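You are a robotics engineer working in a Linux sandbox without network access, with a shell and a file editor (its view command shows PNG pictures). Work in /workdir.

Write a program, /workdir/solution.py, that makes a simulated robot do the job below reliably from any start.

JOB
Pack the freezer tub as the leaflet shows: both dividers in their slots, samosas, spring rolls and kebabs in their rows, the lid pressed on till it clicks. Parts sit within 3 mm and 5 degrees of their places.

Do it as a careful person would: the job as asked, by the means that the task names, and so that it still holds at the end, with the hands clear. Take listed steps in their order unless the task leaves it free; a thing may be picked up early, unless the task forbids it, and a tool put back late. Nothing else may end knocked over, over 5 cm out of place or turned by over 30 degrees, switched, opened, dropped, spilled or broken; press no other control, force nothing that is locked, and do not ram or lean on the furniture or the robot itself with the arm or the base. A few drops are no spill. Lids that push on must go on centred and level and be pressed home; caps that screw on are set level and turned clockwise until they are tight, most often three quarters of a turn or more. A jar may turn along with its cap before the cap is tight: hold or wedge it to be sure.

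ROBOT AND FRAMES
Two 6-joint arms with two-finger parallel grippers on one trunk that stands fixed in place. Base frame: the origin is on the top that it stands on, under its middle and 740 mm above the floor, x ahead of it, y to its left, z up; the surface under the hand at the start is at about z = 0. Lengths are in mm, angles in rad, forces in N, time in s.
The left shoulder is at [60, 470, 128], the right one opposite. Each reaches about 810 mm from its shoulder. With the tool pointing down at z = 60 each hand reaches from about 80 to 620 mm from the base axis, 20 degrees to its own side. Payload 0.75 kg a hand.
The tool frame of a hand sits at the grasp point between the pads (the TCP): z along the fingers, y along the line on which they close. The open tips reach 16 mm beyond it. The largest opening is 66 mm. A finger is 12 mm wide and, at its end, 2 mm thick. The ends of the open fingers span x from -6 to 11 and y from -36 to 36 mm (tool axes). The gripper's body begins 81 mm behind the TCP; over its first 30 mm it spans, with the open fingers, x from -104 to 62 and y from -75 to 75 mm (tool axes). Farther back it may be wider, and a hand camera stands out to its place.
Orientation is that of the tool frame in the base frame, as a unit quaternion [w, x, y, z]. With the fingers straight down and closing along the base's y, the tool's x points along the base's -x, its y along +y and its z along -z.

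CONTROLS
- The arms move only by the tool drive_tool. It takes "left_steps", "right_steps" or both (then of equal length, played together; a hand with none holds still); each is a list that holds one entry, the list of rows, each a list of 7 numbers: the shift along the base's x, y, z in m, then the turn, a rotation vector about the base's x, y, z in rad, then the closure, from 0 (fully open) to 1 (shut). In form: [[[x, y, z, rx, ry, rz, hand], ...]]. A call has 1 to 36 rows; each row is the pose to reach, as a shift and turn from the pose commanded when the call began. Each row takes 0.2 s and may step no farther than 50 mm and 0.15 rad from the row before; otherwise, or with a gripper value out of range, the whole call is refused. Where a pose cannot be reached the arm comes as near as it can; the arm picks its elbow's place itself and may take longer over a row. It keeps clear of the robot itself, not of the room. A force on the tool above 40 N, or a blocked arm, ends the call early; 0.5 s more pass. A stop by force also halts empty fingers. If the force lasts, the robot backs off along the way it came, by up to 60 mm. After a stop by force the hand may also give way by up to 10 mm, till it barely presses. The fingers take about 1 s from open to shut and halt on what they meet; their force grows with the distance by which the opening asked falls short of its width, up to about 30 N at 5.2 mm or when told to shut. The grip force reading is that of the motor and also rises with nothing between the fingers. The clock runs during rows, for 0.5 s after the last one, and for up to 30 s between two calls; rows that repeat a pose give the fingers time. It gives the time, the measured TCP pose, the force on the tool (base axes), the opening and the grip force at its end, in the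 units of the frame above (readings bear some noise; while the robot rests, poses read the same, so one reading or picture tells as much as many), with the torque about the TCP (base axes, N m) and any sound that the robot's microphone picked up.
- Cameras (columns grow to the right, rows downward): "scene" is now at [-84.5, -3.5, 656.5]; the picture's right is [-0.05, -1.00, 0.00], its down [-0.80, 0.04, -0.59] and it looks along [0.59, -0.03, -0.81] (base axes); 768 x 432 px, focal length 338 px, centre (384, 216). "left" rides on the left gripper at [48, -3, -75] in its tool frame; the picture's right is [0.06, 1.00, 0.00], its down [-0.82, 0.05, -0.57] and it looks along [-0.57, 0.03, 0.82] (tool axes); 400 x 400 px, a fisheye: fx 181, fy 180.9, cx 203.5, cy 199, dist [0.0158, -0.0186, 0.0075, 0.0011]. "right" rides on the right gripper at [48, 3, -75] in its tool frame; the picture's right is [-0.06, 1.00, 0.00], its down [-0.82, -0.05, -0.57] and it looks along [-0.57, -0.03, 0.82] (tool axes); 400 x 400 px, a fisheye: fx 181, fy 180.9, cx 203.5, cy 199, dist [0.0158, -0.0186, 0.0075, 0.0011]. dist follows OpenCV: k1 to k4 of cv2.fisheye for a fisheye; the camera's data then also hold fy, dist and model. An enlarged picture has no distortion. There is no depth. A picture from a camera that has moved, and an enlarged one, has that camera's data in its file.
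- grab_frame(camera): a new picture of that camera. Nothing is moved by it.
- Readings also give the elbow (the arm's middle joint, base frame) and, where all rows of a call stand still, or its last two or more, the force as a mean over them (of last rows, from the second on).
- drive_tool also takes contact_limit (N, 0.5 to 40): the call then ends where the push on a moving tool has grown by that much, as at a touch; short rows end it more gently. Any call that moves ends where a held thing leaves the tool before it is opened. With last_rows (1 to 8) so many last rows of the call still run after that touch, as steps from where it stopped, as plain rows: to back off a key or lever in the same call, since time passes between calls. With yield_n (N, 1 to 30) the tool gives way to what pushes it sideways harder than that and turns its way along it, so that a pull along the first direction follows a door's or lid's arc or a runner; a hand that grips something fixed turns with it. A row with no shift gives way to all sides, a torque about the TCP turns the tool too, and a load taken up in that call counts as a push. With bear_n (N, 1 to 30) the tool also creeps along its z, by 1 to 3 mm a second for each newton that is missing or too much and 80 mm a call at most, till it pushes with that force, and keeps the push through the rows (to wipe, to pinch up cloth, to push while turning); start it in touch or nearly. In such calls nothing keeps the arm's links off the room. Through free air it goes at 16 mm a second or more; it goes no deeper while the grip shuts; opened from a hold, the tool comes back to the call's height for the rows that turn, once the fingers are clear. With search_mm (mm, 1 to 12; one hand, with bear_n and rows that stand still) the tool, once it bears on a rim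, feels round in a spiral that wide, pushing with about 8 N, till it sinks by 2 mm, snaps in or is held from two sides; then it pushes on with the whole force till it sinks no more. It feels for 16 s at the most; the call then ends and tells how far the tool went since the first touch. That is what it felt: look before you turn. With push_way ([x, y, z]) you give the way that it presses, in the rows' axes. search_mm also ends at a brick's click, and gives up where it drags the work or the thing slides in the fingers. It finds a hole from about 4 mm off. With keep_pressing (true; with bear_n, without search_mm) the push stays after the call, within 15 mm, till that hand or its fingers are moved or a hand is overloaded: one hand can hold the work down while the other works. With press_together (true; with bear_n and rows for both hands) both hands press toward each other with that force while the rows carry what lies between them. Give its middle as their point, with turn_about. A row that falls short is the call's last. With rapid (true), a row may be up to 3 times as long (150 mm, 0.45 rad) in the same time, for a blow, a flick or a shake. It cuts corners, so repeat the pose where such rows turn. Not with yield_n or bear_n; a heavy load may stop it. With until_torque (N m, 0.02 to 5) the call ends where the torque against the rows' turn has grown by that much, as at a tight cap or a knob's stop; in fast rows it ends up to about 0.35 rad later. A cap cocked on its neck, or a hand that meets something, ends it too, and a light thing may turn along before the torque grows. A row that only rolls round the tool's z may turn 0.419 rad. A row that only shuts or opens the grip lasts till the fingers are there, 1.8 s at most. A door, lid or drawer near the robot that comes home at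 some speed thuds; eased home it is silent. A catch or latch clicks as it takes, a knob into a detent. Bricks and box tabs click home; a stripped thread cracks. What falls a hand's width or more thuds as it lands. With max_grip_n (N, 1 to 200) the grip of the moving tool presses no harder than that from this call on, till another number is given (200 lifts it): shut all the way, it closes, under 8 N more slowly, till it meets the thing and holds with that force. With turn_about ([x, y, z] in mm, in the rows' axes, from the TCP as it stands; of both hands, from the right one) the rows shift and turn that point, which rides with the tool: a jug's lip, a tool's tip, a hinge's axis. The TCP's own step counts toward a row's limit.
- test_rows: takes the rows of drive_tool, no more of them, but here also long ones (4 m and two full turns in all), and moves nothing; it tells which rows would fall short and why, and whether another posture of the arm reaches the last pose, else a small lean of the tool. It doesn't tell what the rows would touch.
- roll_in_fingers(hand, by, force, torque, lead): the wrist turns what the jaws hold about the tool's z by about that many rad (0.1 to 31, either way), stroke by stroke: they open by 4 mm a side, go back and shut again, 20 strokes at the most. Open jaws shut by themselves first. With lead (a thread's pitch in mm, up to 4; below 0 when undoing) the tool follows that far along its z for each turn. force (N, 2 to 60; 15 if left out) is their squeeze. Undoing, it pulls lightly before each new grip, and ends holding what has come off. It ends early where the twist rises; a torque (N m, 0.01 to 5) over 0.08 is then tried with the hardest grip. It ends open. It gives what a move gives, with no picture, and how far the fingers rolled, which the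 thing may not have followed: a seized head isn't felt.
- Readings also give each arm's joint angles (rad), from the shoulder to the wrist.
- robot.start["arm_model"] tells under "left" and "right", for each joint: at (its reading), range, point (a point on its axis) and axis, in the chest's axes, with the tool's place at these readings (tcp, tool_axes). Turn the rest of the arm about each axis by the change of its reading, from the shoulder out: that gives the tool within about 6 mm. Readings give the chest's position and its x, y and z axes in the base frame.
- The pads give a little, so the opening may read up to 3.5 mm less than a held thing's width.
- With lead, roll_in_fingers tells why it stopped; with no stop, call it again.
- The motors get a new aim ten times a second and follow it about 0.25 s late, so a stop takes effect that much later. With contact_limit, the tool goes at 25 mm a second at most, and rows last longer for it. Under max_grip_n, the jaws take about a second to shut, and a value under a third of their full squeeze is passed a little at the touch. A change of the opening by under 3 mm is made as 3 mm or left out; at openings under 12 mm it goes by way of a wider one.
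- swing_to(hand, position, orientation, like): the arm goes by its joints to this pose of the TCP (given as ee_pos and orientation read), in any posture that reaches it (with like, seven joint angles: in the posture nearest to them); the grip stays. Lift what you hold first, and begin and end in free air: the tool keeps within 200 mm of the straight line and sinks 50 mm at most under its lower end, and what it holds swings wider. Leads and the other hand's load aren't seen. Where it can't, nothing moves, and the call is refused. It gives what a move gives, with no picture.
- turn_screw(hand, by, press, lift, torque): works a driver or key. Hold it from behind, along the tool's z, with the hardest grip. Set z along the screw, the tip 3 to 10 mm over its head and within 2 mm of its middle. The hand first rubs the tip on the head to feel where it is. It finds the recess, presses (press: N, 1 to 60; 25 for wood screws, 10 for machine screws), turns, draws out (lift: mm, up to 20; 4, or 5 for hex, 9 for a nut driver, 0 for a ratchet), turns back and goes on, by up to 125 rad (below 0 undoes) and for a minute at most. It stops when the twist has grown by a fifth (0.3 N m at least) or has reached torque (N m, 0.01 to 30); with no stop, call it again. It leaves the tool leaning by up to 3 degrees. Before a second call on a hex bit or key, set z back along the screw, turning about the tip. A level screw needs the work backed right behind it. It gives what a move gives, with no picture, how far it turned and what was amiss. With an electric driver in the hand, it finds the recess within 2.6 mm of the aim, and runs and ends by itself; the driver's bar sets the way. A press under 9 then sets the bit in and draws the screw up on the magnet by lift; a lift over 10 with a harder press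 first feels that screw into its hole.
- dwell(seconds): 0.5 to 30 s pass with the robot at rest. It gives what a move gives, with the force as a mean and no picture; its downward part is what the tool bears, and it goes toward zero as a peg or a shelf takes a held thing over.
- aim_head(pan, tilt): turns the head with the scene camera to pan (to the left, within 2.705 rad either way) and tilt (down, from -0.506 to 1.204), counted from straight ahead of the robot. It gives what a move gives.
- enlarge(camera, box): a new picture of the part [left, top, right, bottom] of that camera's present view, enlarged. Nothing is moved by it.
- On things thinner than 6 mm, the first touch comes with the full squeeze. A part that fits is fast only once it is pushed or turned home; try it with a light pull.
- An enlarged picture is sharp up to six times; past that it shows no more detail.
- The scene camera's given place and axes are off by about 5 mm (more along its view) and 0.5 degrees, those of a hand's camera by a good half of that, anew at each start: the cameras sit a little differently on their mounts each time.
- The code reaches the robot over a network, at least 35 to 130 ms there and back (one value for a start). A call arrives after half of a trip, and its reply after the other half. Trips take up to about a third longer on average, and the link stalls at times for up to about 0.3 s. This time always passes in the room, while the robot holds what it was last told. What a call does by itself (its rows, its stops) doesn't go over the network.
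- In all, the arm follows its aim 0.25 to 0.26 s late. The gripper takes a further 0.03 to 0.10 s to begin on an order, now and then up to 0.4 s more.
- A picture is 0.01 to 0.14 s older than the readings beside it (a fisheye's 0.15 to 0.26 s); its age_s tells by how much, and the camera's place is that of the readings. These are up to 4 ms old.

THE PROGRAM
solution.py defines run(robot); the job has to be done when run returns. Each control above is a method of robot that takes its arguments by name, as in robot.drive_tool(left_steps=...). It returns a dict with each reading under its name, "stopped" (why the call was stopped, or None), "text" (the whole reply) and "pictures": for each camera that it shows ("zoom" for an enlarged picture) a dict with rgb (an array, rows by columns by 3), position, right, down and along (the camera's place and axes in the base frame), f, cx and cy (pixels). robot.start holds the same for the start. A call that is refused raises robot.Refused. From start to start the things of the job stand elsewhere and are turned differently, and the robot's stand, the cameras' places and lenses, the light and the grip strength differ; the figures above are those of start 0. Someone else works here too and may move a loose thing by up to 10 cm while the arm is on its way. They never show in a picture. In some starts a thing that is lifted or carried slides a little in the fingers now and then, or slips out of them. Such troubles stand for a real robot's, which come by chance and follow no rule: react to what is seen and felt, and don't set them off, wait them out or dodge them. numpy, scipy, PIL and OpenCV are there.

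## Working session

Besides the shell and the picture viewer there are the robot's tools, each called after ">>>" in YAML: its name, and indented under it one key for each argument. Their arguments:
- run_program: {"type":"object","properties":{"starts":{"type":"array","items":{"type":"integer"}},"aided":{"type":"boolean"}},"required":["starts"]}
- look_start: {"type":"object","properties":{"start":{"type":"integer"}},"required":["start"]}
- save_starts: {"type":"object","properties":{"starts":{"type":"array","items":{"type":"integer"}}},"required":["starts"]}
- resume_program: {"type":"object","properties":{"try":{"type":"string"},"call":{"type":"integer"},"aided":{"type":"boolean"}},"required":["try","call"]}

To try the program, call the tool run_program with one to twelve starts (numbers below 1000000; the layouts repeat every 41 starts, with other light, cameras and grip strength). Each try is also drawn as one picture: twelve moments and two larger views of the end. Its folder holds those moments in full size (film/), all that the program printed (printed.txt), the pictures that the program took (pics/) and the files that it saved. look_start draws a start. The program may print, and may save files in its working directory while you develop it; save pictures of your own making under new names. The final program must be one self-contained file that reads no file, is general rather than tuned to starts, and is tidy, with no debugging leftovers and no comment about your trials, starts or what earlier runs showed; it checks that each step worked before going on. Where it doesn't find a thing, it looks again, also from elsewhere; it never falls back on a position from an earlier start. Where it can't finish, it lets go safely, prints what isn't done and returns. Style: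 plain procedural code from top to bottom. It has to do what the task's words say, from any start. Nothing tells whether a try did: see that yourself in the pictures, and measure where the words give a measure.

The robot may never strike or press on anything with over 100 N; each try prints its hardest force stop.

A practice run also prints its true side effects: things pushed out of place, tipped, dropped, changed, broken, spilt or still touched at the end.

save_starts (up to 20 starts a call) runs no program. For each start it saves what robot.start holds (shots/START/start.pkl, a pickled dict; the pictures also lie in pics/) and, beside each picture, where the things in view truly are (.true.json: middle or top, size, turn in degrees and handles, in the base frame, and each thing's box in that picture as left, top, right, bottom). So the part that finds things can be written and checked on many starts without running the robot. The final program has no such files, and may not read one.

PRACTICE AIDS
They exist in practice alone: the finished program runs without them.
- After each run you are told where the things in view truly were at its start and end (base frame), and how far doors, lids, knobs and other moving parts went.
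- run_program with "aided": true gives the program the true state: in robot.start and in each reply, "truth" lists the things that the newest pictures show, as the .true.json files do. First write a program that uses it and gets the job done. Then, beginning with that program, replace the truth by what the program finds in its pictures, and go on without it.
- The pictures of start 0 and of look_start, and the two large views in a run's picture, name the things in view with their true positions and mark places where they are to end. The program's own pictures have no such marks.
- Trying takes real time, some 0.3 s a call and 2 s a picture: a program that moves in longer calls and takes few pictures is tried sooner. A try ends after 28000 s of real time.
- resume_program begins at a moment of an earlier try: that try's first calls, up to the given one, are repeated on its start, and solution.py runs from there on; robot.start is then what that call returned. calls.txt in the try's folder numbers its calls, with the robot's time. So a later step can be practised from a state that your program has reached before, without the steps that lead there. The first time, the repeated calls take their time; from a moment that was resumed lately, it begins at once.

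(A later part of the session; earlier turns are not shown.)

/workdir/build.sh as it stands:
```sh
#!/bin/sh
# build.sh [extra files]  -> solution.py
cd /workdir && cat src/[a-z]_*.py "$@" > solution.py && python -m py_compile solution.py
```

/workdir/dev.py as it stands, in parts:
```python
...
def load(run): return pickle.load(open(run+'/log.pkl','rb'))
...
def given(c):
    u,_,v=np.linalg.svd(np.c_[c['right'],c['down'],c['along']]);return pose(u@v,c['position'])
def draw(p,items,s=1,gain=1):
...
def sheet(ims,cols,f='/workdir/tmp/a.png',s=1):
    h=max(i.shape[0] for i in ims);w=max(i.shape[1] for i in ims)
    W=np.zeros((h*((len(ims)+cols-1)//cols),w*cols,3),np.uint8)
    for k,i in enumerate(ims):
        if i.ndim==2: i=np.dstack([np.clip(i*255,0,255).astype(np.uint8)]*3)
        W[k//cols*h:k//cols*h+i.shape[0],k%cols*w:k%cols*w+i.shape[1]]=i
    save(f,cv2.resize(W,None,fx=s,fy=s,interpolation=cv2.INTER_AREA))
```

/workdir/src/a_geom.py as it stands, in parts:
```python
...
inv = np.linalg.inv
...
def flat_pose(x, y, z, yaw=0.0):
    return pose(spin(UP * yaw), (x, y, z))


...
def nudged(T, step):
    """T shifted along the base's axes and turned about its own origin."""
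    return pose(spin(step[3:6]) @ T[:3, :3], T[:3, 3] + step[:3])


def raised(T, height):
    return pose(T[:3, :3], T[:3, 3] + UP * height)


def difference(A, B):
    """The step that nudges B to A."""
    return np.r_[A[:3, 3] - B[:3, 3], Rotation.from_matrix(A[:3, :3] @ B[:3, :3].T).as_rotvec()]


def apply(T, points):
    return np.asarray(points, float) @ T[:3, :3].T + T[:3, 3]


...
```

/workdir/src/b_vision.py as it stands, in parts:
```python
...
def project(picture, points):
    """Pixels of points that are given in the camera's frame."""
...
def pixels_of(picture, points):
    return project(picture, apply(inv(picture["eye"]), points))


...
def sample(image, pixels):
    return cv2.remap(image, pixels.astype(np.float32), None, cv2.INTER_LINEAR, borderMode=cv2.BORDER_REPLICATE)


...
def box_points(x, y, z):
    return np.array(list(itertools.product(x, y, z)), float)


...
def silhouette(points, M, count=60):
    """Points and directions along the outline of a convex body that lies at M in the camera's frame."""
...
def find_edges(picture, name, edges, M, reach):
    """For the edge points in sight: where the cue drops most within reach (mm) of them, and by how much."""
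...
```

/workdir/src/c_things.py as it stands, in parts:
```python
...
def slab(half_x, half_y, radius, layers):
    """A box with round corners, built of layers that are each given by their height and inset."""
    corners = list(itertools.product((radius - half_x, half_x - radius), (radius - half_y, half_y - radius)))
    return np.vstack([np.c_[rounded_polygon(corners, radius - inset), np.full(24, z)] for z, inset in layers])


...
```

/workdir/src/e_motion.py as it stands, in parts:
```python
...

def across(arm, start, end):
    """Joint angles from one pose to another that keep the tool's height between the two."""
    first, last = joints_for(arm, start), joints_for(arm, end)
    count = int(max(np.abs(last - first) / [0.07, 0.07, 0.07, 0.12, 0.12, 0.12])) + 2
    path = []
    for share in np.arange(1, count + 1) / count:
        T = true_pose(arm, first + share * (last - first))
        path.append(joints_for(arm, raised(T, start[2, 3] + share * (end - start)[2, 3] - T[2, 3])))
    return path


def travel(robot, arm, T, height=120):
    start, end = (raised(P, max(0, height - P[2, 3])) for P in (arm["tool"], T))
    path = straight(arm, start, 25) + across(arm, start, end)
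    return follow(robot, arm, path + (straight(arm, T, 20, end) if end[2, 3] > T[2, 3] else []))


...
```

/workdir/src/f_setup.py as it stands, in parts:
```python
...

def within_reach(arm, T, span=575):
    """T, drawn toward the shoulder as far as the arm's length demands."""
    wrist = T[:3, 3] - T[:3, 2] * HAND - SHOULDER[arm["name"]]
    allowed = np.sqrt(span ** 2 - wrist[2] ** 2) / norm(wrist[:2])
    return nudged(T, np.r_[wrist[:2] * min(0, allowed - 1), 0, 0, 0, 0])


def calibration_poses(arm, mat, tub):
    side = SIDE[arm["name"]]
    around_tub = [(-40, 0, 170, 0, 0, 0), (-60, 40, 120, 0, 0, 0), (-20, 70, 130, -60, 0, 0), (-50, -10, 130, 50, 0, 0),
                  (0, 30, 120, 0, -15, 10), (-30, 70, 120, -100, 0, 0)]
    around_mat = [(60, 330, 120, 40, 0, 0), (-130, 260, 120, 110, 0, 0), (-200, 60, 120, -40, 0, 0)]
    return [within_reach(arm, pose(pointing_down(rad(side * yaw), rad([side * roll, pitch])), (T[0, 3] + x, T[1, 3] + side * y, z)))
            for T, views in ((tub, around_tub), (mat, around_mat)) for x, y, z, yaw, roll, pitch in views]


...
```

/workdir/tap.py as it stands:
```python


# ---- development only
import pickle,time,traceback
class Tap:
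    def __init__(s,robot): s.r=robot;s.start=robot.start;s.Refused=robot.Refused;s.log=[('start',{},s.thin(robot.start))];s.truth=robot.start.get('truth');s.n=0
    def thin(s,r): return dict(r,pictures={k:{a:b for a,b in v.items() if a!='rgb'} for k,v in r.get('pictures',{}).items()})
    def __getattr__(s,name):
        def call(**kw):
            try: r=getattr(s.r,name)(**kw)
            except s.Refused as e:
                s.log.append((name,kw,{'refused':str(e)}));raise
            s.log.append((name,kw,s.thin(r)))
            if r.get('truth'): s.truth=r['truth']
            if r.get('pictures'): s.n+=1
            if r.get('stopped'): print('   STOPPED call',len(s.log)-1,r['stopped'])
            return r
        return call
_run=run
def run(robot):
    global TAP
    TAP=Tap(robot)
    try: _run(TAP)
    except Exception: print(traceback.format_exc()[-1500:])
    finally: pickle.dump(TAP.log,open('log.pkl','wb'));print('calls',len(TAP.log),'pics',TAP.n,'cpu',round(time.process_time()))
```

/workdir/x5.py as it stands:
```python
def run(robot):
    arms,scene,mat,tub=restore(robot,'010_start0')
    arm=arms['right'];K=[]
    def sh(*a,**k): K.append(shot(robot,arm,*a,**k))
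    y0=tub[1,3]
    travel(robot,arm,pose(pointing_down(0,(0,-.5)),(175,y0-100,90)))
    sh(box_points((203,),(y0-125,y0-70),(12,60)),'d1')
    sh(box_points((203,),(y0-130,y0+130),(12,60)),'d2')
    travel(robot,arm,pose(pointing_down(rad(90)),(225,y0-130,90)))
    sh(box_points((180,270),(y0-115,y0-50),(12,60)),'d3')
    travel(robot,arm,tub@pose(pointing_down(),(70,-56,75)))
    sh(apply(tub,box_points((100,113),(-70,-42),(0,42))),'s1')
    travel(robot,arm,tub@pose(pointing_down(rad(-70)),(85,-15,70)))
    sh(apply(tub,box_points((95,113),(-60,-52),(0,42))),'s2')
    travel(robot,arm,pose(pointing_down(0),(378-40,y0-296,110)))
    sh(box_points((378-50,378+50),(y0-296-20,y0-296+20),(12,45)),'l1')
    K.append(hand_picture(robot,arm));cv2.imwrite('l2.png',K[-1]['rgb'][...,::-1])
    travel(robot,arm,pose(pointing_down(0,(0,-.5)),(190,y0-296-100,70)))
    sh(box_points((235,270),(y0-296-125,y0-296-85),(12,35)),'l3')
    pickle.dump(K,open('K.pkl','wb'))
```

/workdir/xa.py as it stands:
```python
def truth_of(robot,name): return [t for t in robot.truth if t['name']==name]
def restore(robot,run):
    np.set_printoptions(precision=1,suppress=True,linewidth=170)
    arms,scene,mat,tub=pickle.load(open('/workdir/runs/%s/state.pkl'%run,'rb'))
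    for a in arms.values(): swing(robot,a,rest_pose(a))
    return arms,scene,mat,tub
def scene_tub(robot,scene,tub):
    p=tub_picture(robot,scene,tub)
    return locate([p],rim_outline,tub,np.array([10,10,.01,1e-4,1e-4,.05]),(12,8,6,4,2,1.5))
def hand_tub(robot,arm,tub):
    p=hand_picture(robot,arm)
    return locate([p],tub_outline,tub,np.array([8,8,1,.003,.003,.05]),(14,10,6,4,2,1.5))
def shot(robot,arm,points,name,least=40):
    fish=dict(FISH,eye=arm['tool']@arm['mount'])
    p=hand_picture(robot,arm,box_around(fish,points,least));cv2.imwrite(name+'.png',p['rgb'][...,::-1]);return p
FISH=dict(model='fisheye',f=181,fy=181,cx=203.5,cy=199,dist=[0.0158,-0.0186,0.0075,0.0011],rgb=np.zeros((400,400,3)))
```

>>> resume_program:
  try: "010_start0"
  call: 58
  aided: true

```text
start 0: the program ran to its end; ended at 140 s after 10 calls; force stops 0; side effects: none; picture: runs/012_start0/film.png
truly, at the start (base frame, mm): freezer tub middle [402.0, -8.0, 33.0], turned -90.0 degrees; teal divider middle [245.0, -8.0, 38.0], turned -90.0 degrees; teal divider middle [205.0, -8.0, 38.0], turned -90.0 degrees; samosa middle [146.0, 318.0, 11.0], turned -133.0 degrees; samosa middle [397.0, 280.0, 23.0], turned -31.0 degrees; samosa middle [534.0, 360.0, 14.0], turned 36.0 degrees; spring roll middle [435.0, 380.0, 24.0], turned -87.0 degrees; spring roll middle [355.0, 393.0, 24.0], turned -88.0 degrees; spring roll middle [153.0, 148.0, 12.0], turned -115.0 degrees; spring roll middle [306.0, 267.0, 24.0], turned -93.0 degrees; kebab middle [465.0, 187.0, 21.0], turned -90.0 degrees; kebab middle [385.0, 187.0, 21.0], turned -20.0 degrees; kebab middle [155.0, 63.0, 9.0], turned 179.0 degrees; kebab middle [237.0, 274.0, 21.0], turned -31.0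 degrees; clear lid middle [378.0, -304.0, 27.0], turned 0.0 degrees; yellow napkin middle [386.0, -594.0, 18.0], its own corners [[355.0, -617.0, 1.0], [272.0, -558.0, 13.0], [461.0, -622.0, 18.0], [483.0, -660.0, 1.0]], 20% lying open
truly, at the end (base frame, mm): freezer tub middle [402.0, -8.0, 33.0], turned -90.0 degrees; teal divider middle [245.0, -8.0, 38.0], turned -90.0 degrees; teal divider middle [205.0, -8.0, 38.0], turned -90.0 degrees; samosa middle [146.0, 318.0, 11.0], turned -133.0 degrees; samosa middle [397.0, 280.0, 23.0], turned -31.0 degrees; samosa middle [534.0, 360.0, 14.0], turned 36.0 degrees; spring roll middle [435.0, 380.0, 24.0], turned -87.0 degrees; spring roll middle [355.0, 393.0, 24.0], turned -88.0 degrees; spring roll middle [153.0, 148.0, 12.0], turned -115.0 degrees; spring roll middle [306.0, 267.0, 24.0], turned -93.0 degrees; kebab middle [465.0, 187.0, 21.0], turned -90.0 degrees; kebab middle [385.0, 187.0, 21.0], turned -20.0 degrees; kebab middle [155.0, 63.0, 9.0], turned 179.0 degrees; kebab middle [237.0, 274.0, 21.0], turned -31.0 degrees; clear lid middle [378.0, -304.0, 27.0], turned 0.0 degrees; blue prep board middle [350.0, 0.0, 6.0], turned -90.0 degrees
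Traceback (most recent call last):
  File "solution.py", line 804, in run
    try: _run(TAP)
         ~~~~^^^^^
  File "solution.py", line 774, in run
    travel(robot,arm,tub@pose(pointing_down(rad(-70)),(85,-15,70)))
    ~~~~~~^^^^^^^^^^^^^^^^^^^^^^^^^^^^^^^^^^^^^^^^^^^^^^^^^^^^^^^^^
  File "solution.py", line 607, in travel
    path = straight(arm, start, 25) + across(arm, start, end)
                                      ~~~~~~^^^^^^^^^^^^^^^^^
  File "solution.py", line 597, in across
    count = int(max(np.abs(last - first) / [0.07, 0.07, 0.07, 0.12, 0.12, 0.12])) + 2
            ~~~^^^^^^^^^^^^^^^^^^^^^^^^^^^^^^^^^^^^^^^^^^^^^^^^^^^^^^^^^^^^^^^^^^
ValueError: cannot convert float NaN to integer

calls 11 pics 4 cpu 0
```

```bash
cd /workdir && d=$(ls -d runs/*_start0 | tail -1) && python - <<E
from dev import *
K=pickle.load(open('$d/K.pkl','rb'));sheet([k['rgb'] for k in K],4)
E
```

```text
Traceback (most recent call last):
  File "<stdin>", line 2, in <module>
FileNotFoundError: [Errno 2] No such file or directory: 'runs/012_start0/K.pkl'
```

View /workdir/tmp/a.png

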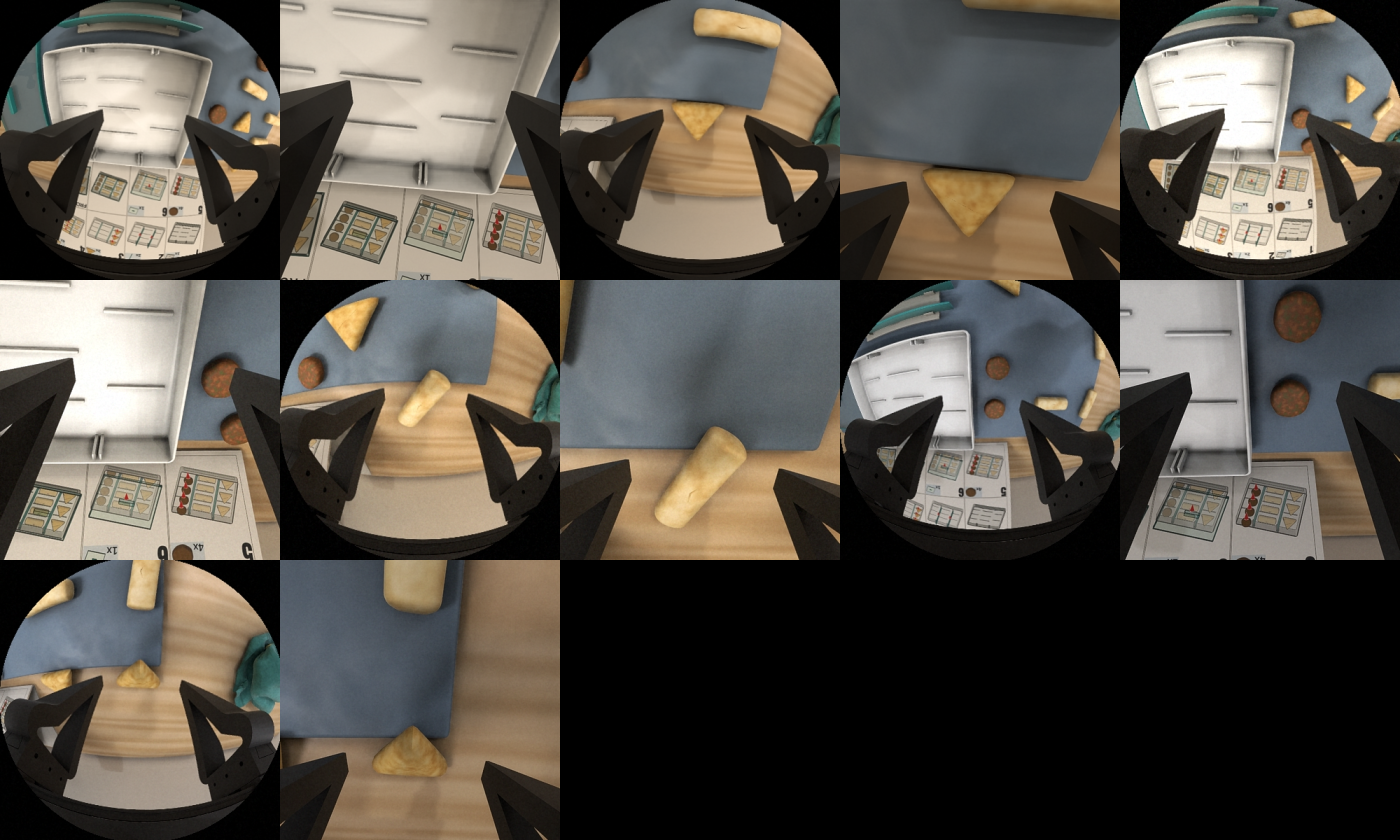

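```bash
cd /workdir && sed -i 's/travel(robot,arm,tub@pose(pointing_down(rad(-70)),(85,-15,70)))/travel(robot,arm,tub@pose(pointing_down(rad(70)),(85,-95,70)))/' x5.py && ./build.sh xa.py x5.py tap.py
cat >> dev.py <<'E'
def last(start=None): return sorted(glob.glob('/workdir/runs/*_start%s'%('*' if start is None else start)))[-1]
E
```

```text
(no output)
```

>>> resume_program:
  try: "010_start0"
  call: 58
  aided: true

```text
start 0: the program ran to its end; ended at 140 s after 10 calls; force stops 0; side effects: none; picture: runs/013_start0/film.png
truly, at the start (base frame, mm): freezer tub middle [402.0, -8.0, 33.0], turned -90.0 degrees; teal divider middle [245.0, -8.0, 38.0], turned -90.0 degrees; teal divider middle [205.0, -8.0, 38.0], turned -90.0 degrees; samosa middle [146.0, 318.0, 11.0], turned -133.0 degrees; samosa middle [397.0, 280.0, 23.0], turned -31.0 degrees; samosa middle [534.0, 360.0, 14.0], turned 36.0 degrees; spring roll middle [435.0, 380.0, 24.0], turned -87.0 degrees; spring roll middle [355.0, 393.0, 24.0], turned -88.0 degrees; spring roll middle [153.0, 148.0, 12.0], turned -115.0 degrees; spring roll middle [306.0, 267.0, 24.0], turned -93.0 degrees; kebab middle [465.0, 187.0, 21.0], turned -90.0 degrees; kebab middle [385.0, 187.0, 21.0], turned -20.0 degrees; kebab middle [155.0, 63.0, 9.0], turned 179.0 degrees; kebab middle [237.0, 274.0, 21.0], turned -31.0 degrees; clear lid middle [378.0, -304.0, 27.0], turned 0.0 degrees; yellow napkin middle [386.0, -594.0, 18.0], its own corners [[355.0, -617.0, 1.0], [272.0, -558.0, 13.0], [461.0, -622.0, 18.0], [483.0, -660.0, 1.0]], 20% lying open
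truly, at the end (base frame, mm): freezer tub middle [402.0, -8.0, 33.0], turned -90.0 degrees; teal divider middle [245.0, -8.0, 38.0], turned -90.0 degrees; teal divider middle [205.0, -8.0, 38.0], turned -90.0 degrees; samosa middle [146.0, 318.0, 11.0], turned -133.0 degrees; samosa middle [397.0, 280.0, 23.0], turned -31.0 degrees; samosa middle [534.0, 360.0, 14.0], turned 36.0 degrees; spring roll middle [435.0, 380.0, 24.0], turned -87.0 degrees; spring roll middle [355.0, 393.0, 24.0], turned -88.0 degrees; spring roll middle [153.0, 148.0, 12.0], turned -115.0 degrees; spring roll middle [306.0, 267.0, 24.0], turned -93.0 degrees; kebab middle [465.0, 187.0, 21.0], turned -90.0 degrees; kebab middle [385.0, 187.0, 21.0], turned -20.0 degrees; kebab middle [155.0, 63.0, 9.0], turned 179.0 degrees; kebab middle [237.0, 274.0, 21.0], turned -31.0 degrees; clear lid middle [378.0, -304.0, 27.0], turned 0.0 degrees; blue prep board middle [350.0, 0.0, 6.0], turned -90.0 degrees
Traceback (most recent call last):
  File "solution.py", line 804, in run
    try: _run(TAP)
         ~~~~^^^^^
  File "solution.py", line 774, in run
    travel(robot,arm,tub@pose(pointing_down(rad(70)),(85,-95,70)))
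    ~~~~~~^^^^^^^^^^^^^^^^^^^^^^^^^^^^^^^^^^^^^^^^^^^^^^^^^^^^^^^^
  File "solution.py", line 607, in travel
    path = straight(arm, start, 25) + across(arm, start, end)
                                      ~~~~~~^^^^^^^^^^^^^^^^^
  File "solution.py", line 597, in across
    count = int(max(np.abs(last - first) / [0.07, 0.07, 0.07, 0.12, 0.12, 0.12])) + 2
            ~~~^^^^^^^^^^^^^^^^^^^^^^^^^^^^^^^^^^^^^^^^^^^^^^^^^^^^^^^^^^^^^^^^^^
ValueError: cannot convert float NaN to integer

calls 11 pics 4 cpu 0
```

```bash
cd /workdir && rm tmp/a.png; python - <<E
from dev import *
K=pickle.load(open(last()+'/K.pkl','rb'));sheet([k['rgb'] for k in K],4)
E
```

```text
Traceback (most recent call last):
  File "<stdin>", line 2, in <module>
FileNotFoundError: [Errno 2] No such file or directory: '/workdir/runs/013_start0/K.pkl'
```

View /workdir/tmp/a.png

```text
The path /workdir/tmp/a.png does not exist. Please provide a valid path.
```

```bash
cd /workdir && python - <<'E'
s=open('src/f_setup.py').read()
a=s.index('def within_reach');b=s.index('def calibration_poses')
f=s[a:b];open('src/f_setup.py','w').write(s[:a]+s[b:])
s=open('src/e_motion.py').read()
s=s.replace('def across(',f+'def across(').replace("start, end = (raised(P, max(0, height - P[2, 3])) for","start, end = (within_reach(arm, raised(P, max(0, height - P[2, 3])), 592) for")
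open('src/e_motion.py','w').write(s)
E
./build.sh xa.py x5.py tap.py
```

```text
(no output)
```

>>> resume_program:
  try: "010_start0"
  call: 58
  aided: true

```text
start 0: the program ran to its end; ended at 157 s after 17 calls; force stops 0; side effects: none; picture: runs/014_start0/film.png
truly, at the start (base frame, mm): freezer tub middle [402.0, -8.0, 33.0], turned -90.0 degrees; teal divider middle [245.0, -8.0, 38.0], turned -90.0 degrees; teal divider middle [205.0, -8.0, 38.0], turned -90.0 degrees; samosa middle [146.0, 318.0, 11.0], turned -133.0 degrees; samosa middle [397.0, 280.0, 23.0], turned -31.0 degrees; samosa middle [534.0, 360.0, 14.0], turned 36.0 degrees; spring roll middle [435.0, 380.0, 24.0], turned -87.0 degrees; spring roll middle [355.0, 393.0, 24.0], turned -88.0 degrees; spring roll middle [153.0, 148.0, 12.0], turned -115.0 degrees; spring roll middle [306.0, 267.0, 24.0], turned -93.0 degrees; kebab middle [465.0, 187.0, 21.0], turned -90.0 degrees; kebab middle [385.0, 187.0, 21.0], turned -20.0 degrees; kebab middle [155.0, 63.0, 9.0], turned 179.0 degrees; kebab middle [237.0, 274.0, 21.0], turned -31.0 degrees; clear lid middle [378.0, -304.0, 27.0], turned 0.0 degrees; yellow napkin middle [386.0, -594.0, 18.0], its own corners [[355.0, -617.0, 1.0], [272.0, -558.0, 13.0], [461.0, -622.0, 18.0], [483.0, -660.0, 1.0]], 20% lying open
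truly, at the end (base frame, mm): freezer tub middle [402.0, -8.0, 33.0], turned -90.0 degrees; teal divider middle [245.0, -8.0, 38.0], turned -90.0 degrees; teal divider middle [205.0, -8.0, 38.0], turned -90.0 degrees; samosa middle [146.0, 318.0, 11.0], turned -133.0 degrees; samosa middle [397.0, 280.0, 23.0], turned -31.0 degrees; samosa middle [534.0, 360.0, 14.0], turned 36.0 degrees; spring roll middle [435.0, 380.0, 24.0], turned -87.0 degrees; spring roll middle [355.0, 393.0, 24.0], turned -88.0 degrees; spring roll middle [153.0, 148.0, 12.0], turned -115.0 degrees; spring roll middle [306.0, 267.0, 24.0], turned -93.0 degrees; kebab middle [465.0, 187.0, 21.0], turned -90.0 degrees; kebab middle [385.0, 187.0, 21.0], turned -20.0 degrees; kebab middle [155.0, 63.0, 9.0], turned 179.0 degrees; kebab middle [237.0, 274.0, 21.0], turned -31.0 degrees; clear lid middle [378.0, -304.0, 27.0], turned 0.0 degrees; teal t-shirt middle [495.0, 656.0, 28.0], its own corners (two of the hem, then the upper outer ends) [[558.0, 638.0, 2.0], [529.0, 725.0, 2.0], [499.0, 752.0, 1.0], [539.0, 574.0, 1.0]], the middle of its top edge [395.0, 677.0, 2.0], 20% lying open
calls 18 pics 8 cpu 0
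```

```bash
cd /workdir && python - <<E
from dev import *
K=pickle.load(open(last()+'/K.pkl','rb'));sheet([k['rgb'] for k in K],4)
E
```

```text
(no output)
```

View /workdir/tmp/a.png

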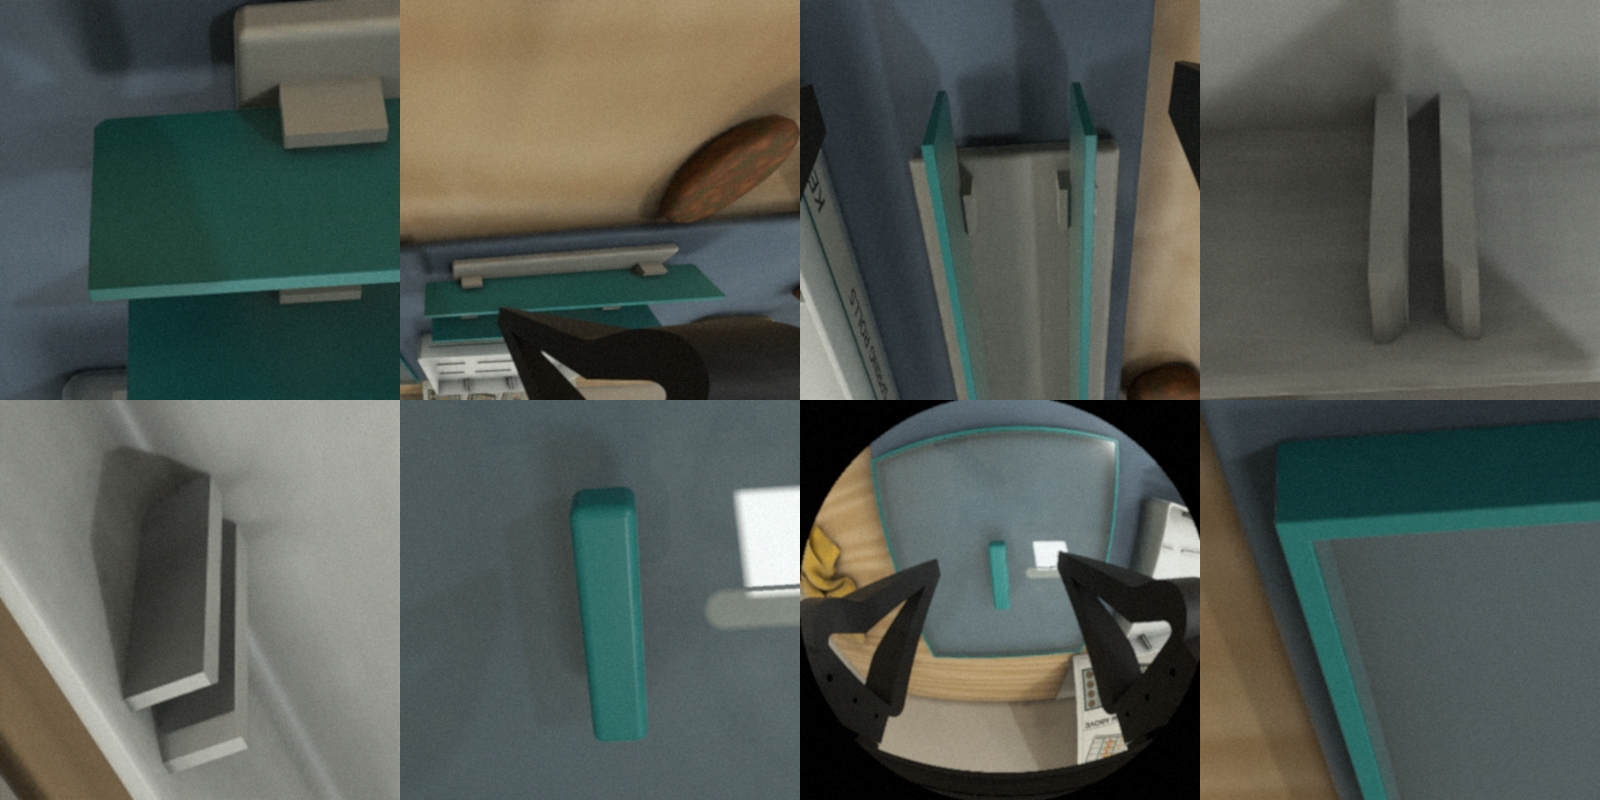

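```bash
cd /workdir && cat > t21.py <<'E'
from dev import *
import json
ims=[]
for s in range(20):
    st=pickle.load(open(f'shots/{s}/start.pkl','rb'));p=st['pictures']['scene'];p=dict(p,eye=given(p))
    th=json.load(open(f'shots/{s}/pics/000_scene.true.json'))['things']
    ty=[t for t in th if t['name']=='freezer tub'][0]['centre'][1]
    z,y=np.mgrid[300:-20:-2,330:-330:-2].astype(float)
    P=np.dstack([558+.45*z,y+ty+8,z]);im=sample(p['rgb'],pixels_of(p,P));ims.append(im)
    print(s,ty,[(t['name'][:3],t['centre'],t['tilt']) for t in th if 3<t.get('tilt',0)<177 and t['name'] in('samosa','kebab','spring roll')],[t['name'][:3] for t in th if t.get('tilt',0)>=177])
sheet(ims,4)
E
python t21.py
```

```text
0 -8.0 [('sam', [534.0, 360.0, 14.0], 13)] []
1 -8.0 [('spr', [165.0, 164.0, 20.0], 17)] []
2 -8.0 [] ['spr']
3 -145.0 [] []
4 -58.0 [('spr', [538.0, 255.0, 19.0], 38)] []
5 -58.0 [('sam', [538.0, 282.0, 13.0], 9)] []
6 -8.0 [] []
7 -58.0 [('spr', [541.0, 318.0, 19.0], 30)] []
8 -109.0 [('spr', [176.0, 305.0, 22.0], 19)] ['sam']
9 -108.0 [('sam', [147.0, 339.0, 11.0], 6)] []
10 -108.0 [('sam', [541.0, 222.0, 12.0], 21), ('sam', [535.0, 308.0, 13.0], 33), ('spr', [172.0, 252.0, 21.0], 21)] []
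11 -108.0 [('sam', [157.0, 329.0, 14.0], 12), ('sam', [539.0, 208.0, 13.0], 30)] []
12 -8.0 [] []
13 -58.0 [('spr', [540.0, 296.0, 19.0], 14), ('keb', [173.0, 236.0, 18.0], 45)] []
14 -108.0 [('sam', [144.0, 284.0, 11.0], 9)] []
15 -8.0 [('spr', [538.0, 376.0, 19.0], 15), ('spr', [537.0, 292.0, 20.0], 14), ('keb', [163.0, 215.0, 15.0], 24)] ['spr']
16 -108.0 [('sam', [543.0, 181.0, 14.0], 11), ('spr', [535.0, 286.0, 20.0], 15), ('spr', [287.0, 339.0, 21.0], 17)] []
17 -8.0 [] []
18 -8.0 [('sam', [545.0, 277.0, 13.0], 26), ('spr', [240.0, 441.0, 21.0], 16)] []
19 -108.0 [('sam', [525.0, 303.0, 22.0], 44), ('sam', [532.0, 182.0, 18.0], 18)] []
```

View /workdir/tmp/a.png

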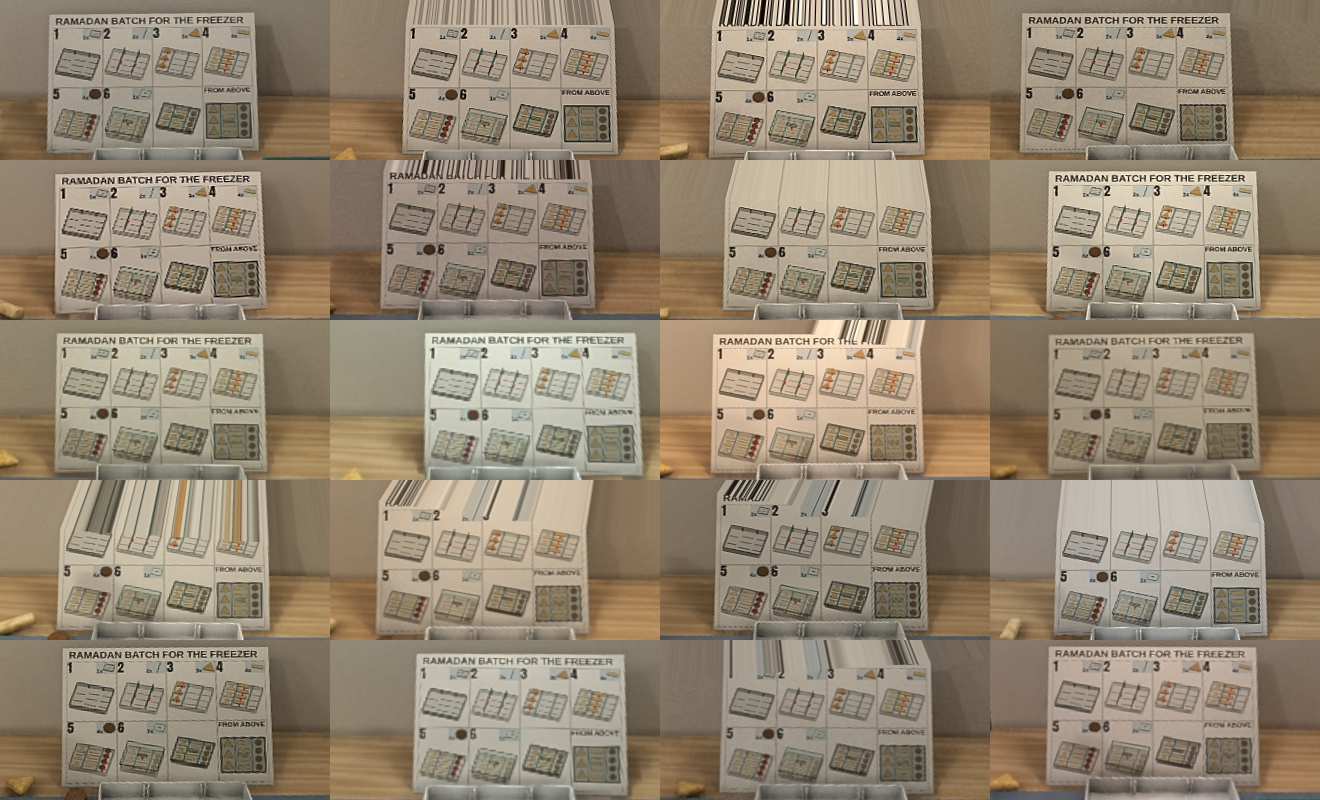

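```bash
cd /workdir && cat > t22.py <<'E'
from dev import *
K=pickle.load(open('runs/014_start0/K.pkl','rb'))
arms,scene,mat,tub=pickle.load(open('runs/010_start0/state.pkl','rb'))
np.set_printoptions(precision=2)
# lid dims
def lidbox(v): return box_points((-v[0],v[0]),(-v[1],v[1]),(0,v[2]))
T0=flat_pose(378-1.5,-304+5.5,12,np.pi/2)
def fit(ps,mk,v0,T0,sp,name='teal'):
    v=np.array(v0,float);T=T0
    for reach in(6,4,3,2,1.5,1,1):
        F=[]
        for p in ps:
            M=inv(p['eye'])@T;pts=mk(v);e=silhouette(pts,M,300);f=find_edges(p,name,e,M,reach);f=f[f[:,8]>.25];F.append(f)
        lo,hi=pts.min(0),pts.max(0)
        def res(x):
            q=mk(v+x[6:]);l,h=q.min(0),q.max(0);TT=nudged(T,x[:6]*sp)
            return np.concatenate([((project(p,apply(inv(p['eye'])@TT,l+(f[:,:3]-lo)/(hi-lo)*(h-l)))-f[:,3:5])*f[:,5:7]).sum(1) for p,f in zip(ps,F)]+[x*.3])
        r=least_squares(res,np.zeros(6+len(v)),loss='soft_l1');T=nudged(T,r.x[:6]*sp);v=v+r.x[6:]
    print(v,difference(T,T0),r.fun.std(),[len(f) for f in F]);return v,T
sp=np.array([3,3,.01,.001,.001,.02])
v,T=fit([K[6]],lidbox,(117,139,11),T0,sp)
v3,T3=fit([K[7]],lidbox,v,T,sp)
kn=lambda v:slab(v[0],v[1],2.5,[(v[2],0),(v[3]-2.5,0),(v[3]-.7,.7),(v[3],2.5)])
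vk,Tk=fit([K[5],K[6]],kn,(8,32,11,29),T,sp*.2)
sheet([draw(K[6],[(lambda M:[('teal',silhouette(lidbox(v),M,200))],T),(lambda M:[('teal',silhouette(kn(vk),M,60))],Tk)],2),draw(K[7],[(lambda M:[('teal',silhouette(lidbox(v3),M,2000))],T3)],2),draw(K[5],[(lambda M:[('teal',silhouette(kn(vk),M,100))],Tk)],2)],3,s=.6)
E
python t22.py
```

```text
[115.72 137.88   9.01] [ 0.7  -0.89 -0.    0.    0.01  0.  ] 0.2082086970065591 [176]
[116.08 138.39  11.34] [-7.01  0.56 -0.    0.    0.    0.01] 0.2173653466014127 [35]
[ 7.8  33.34 10.92 29.22] [-0.11 -0.14  0.    0.   -0.    0.  ] 0.4152363781483607 [300, 300]
```

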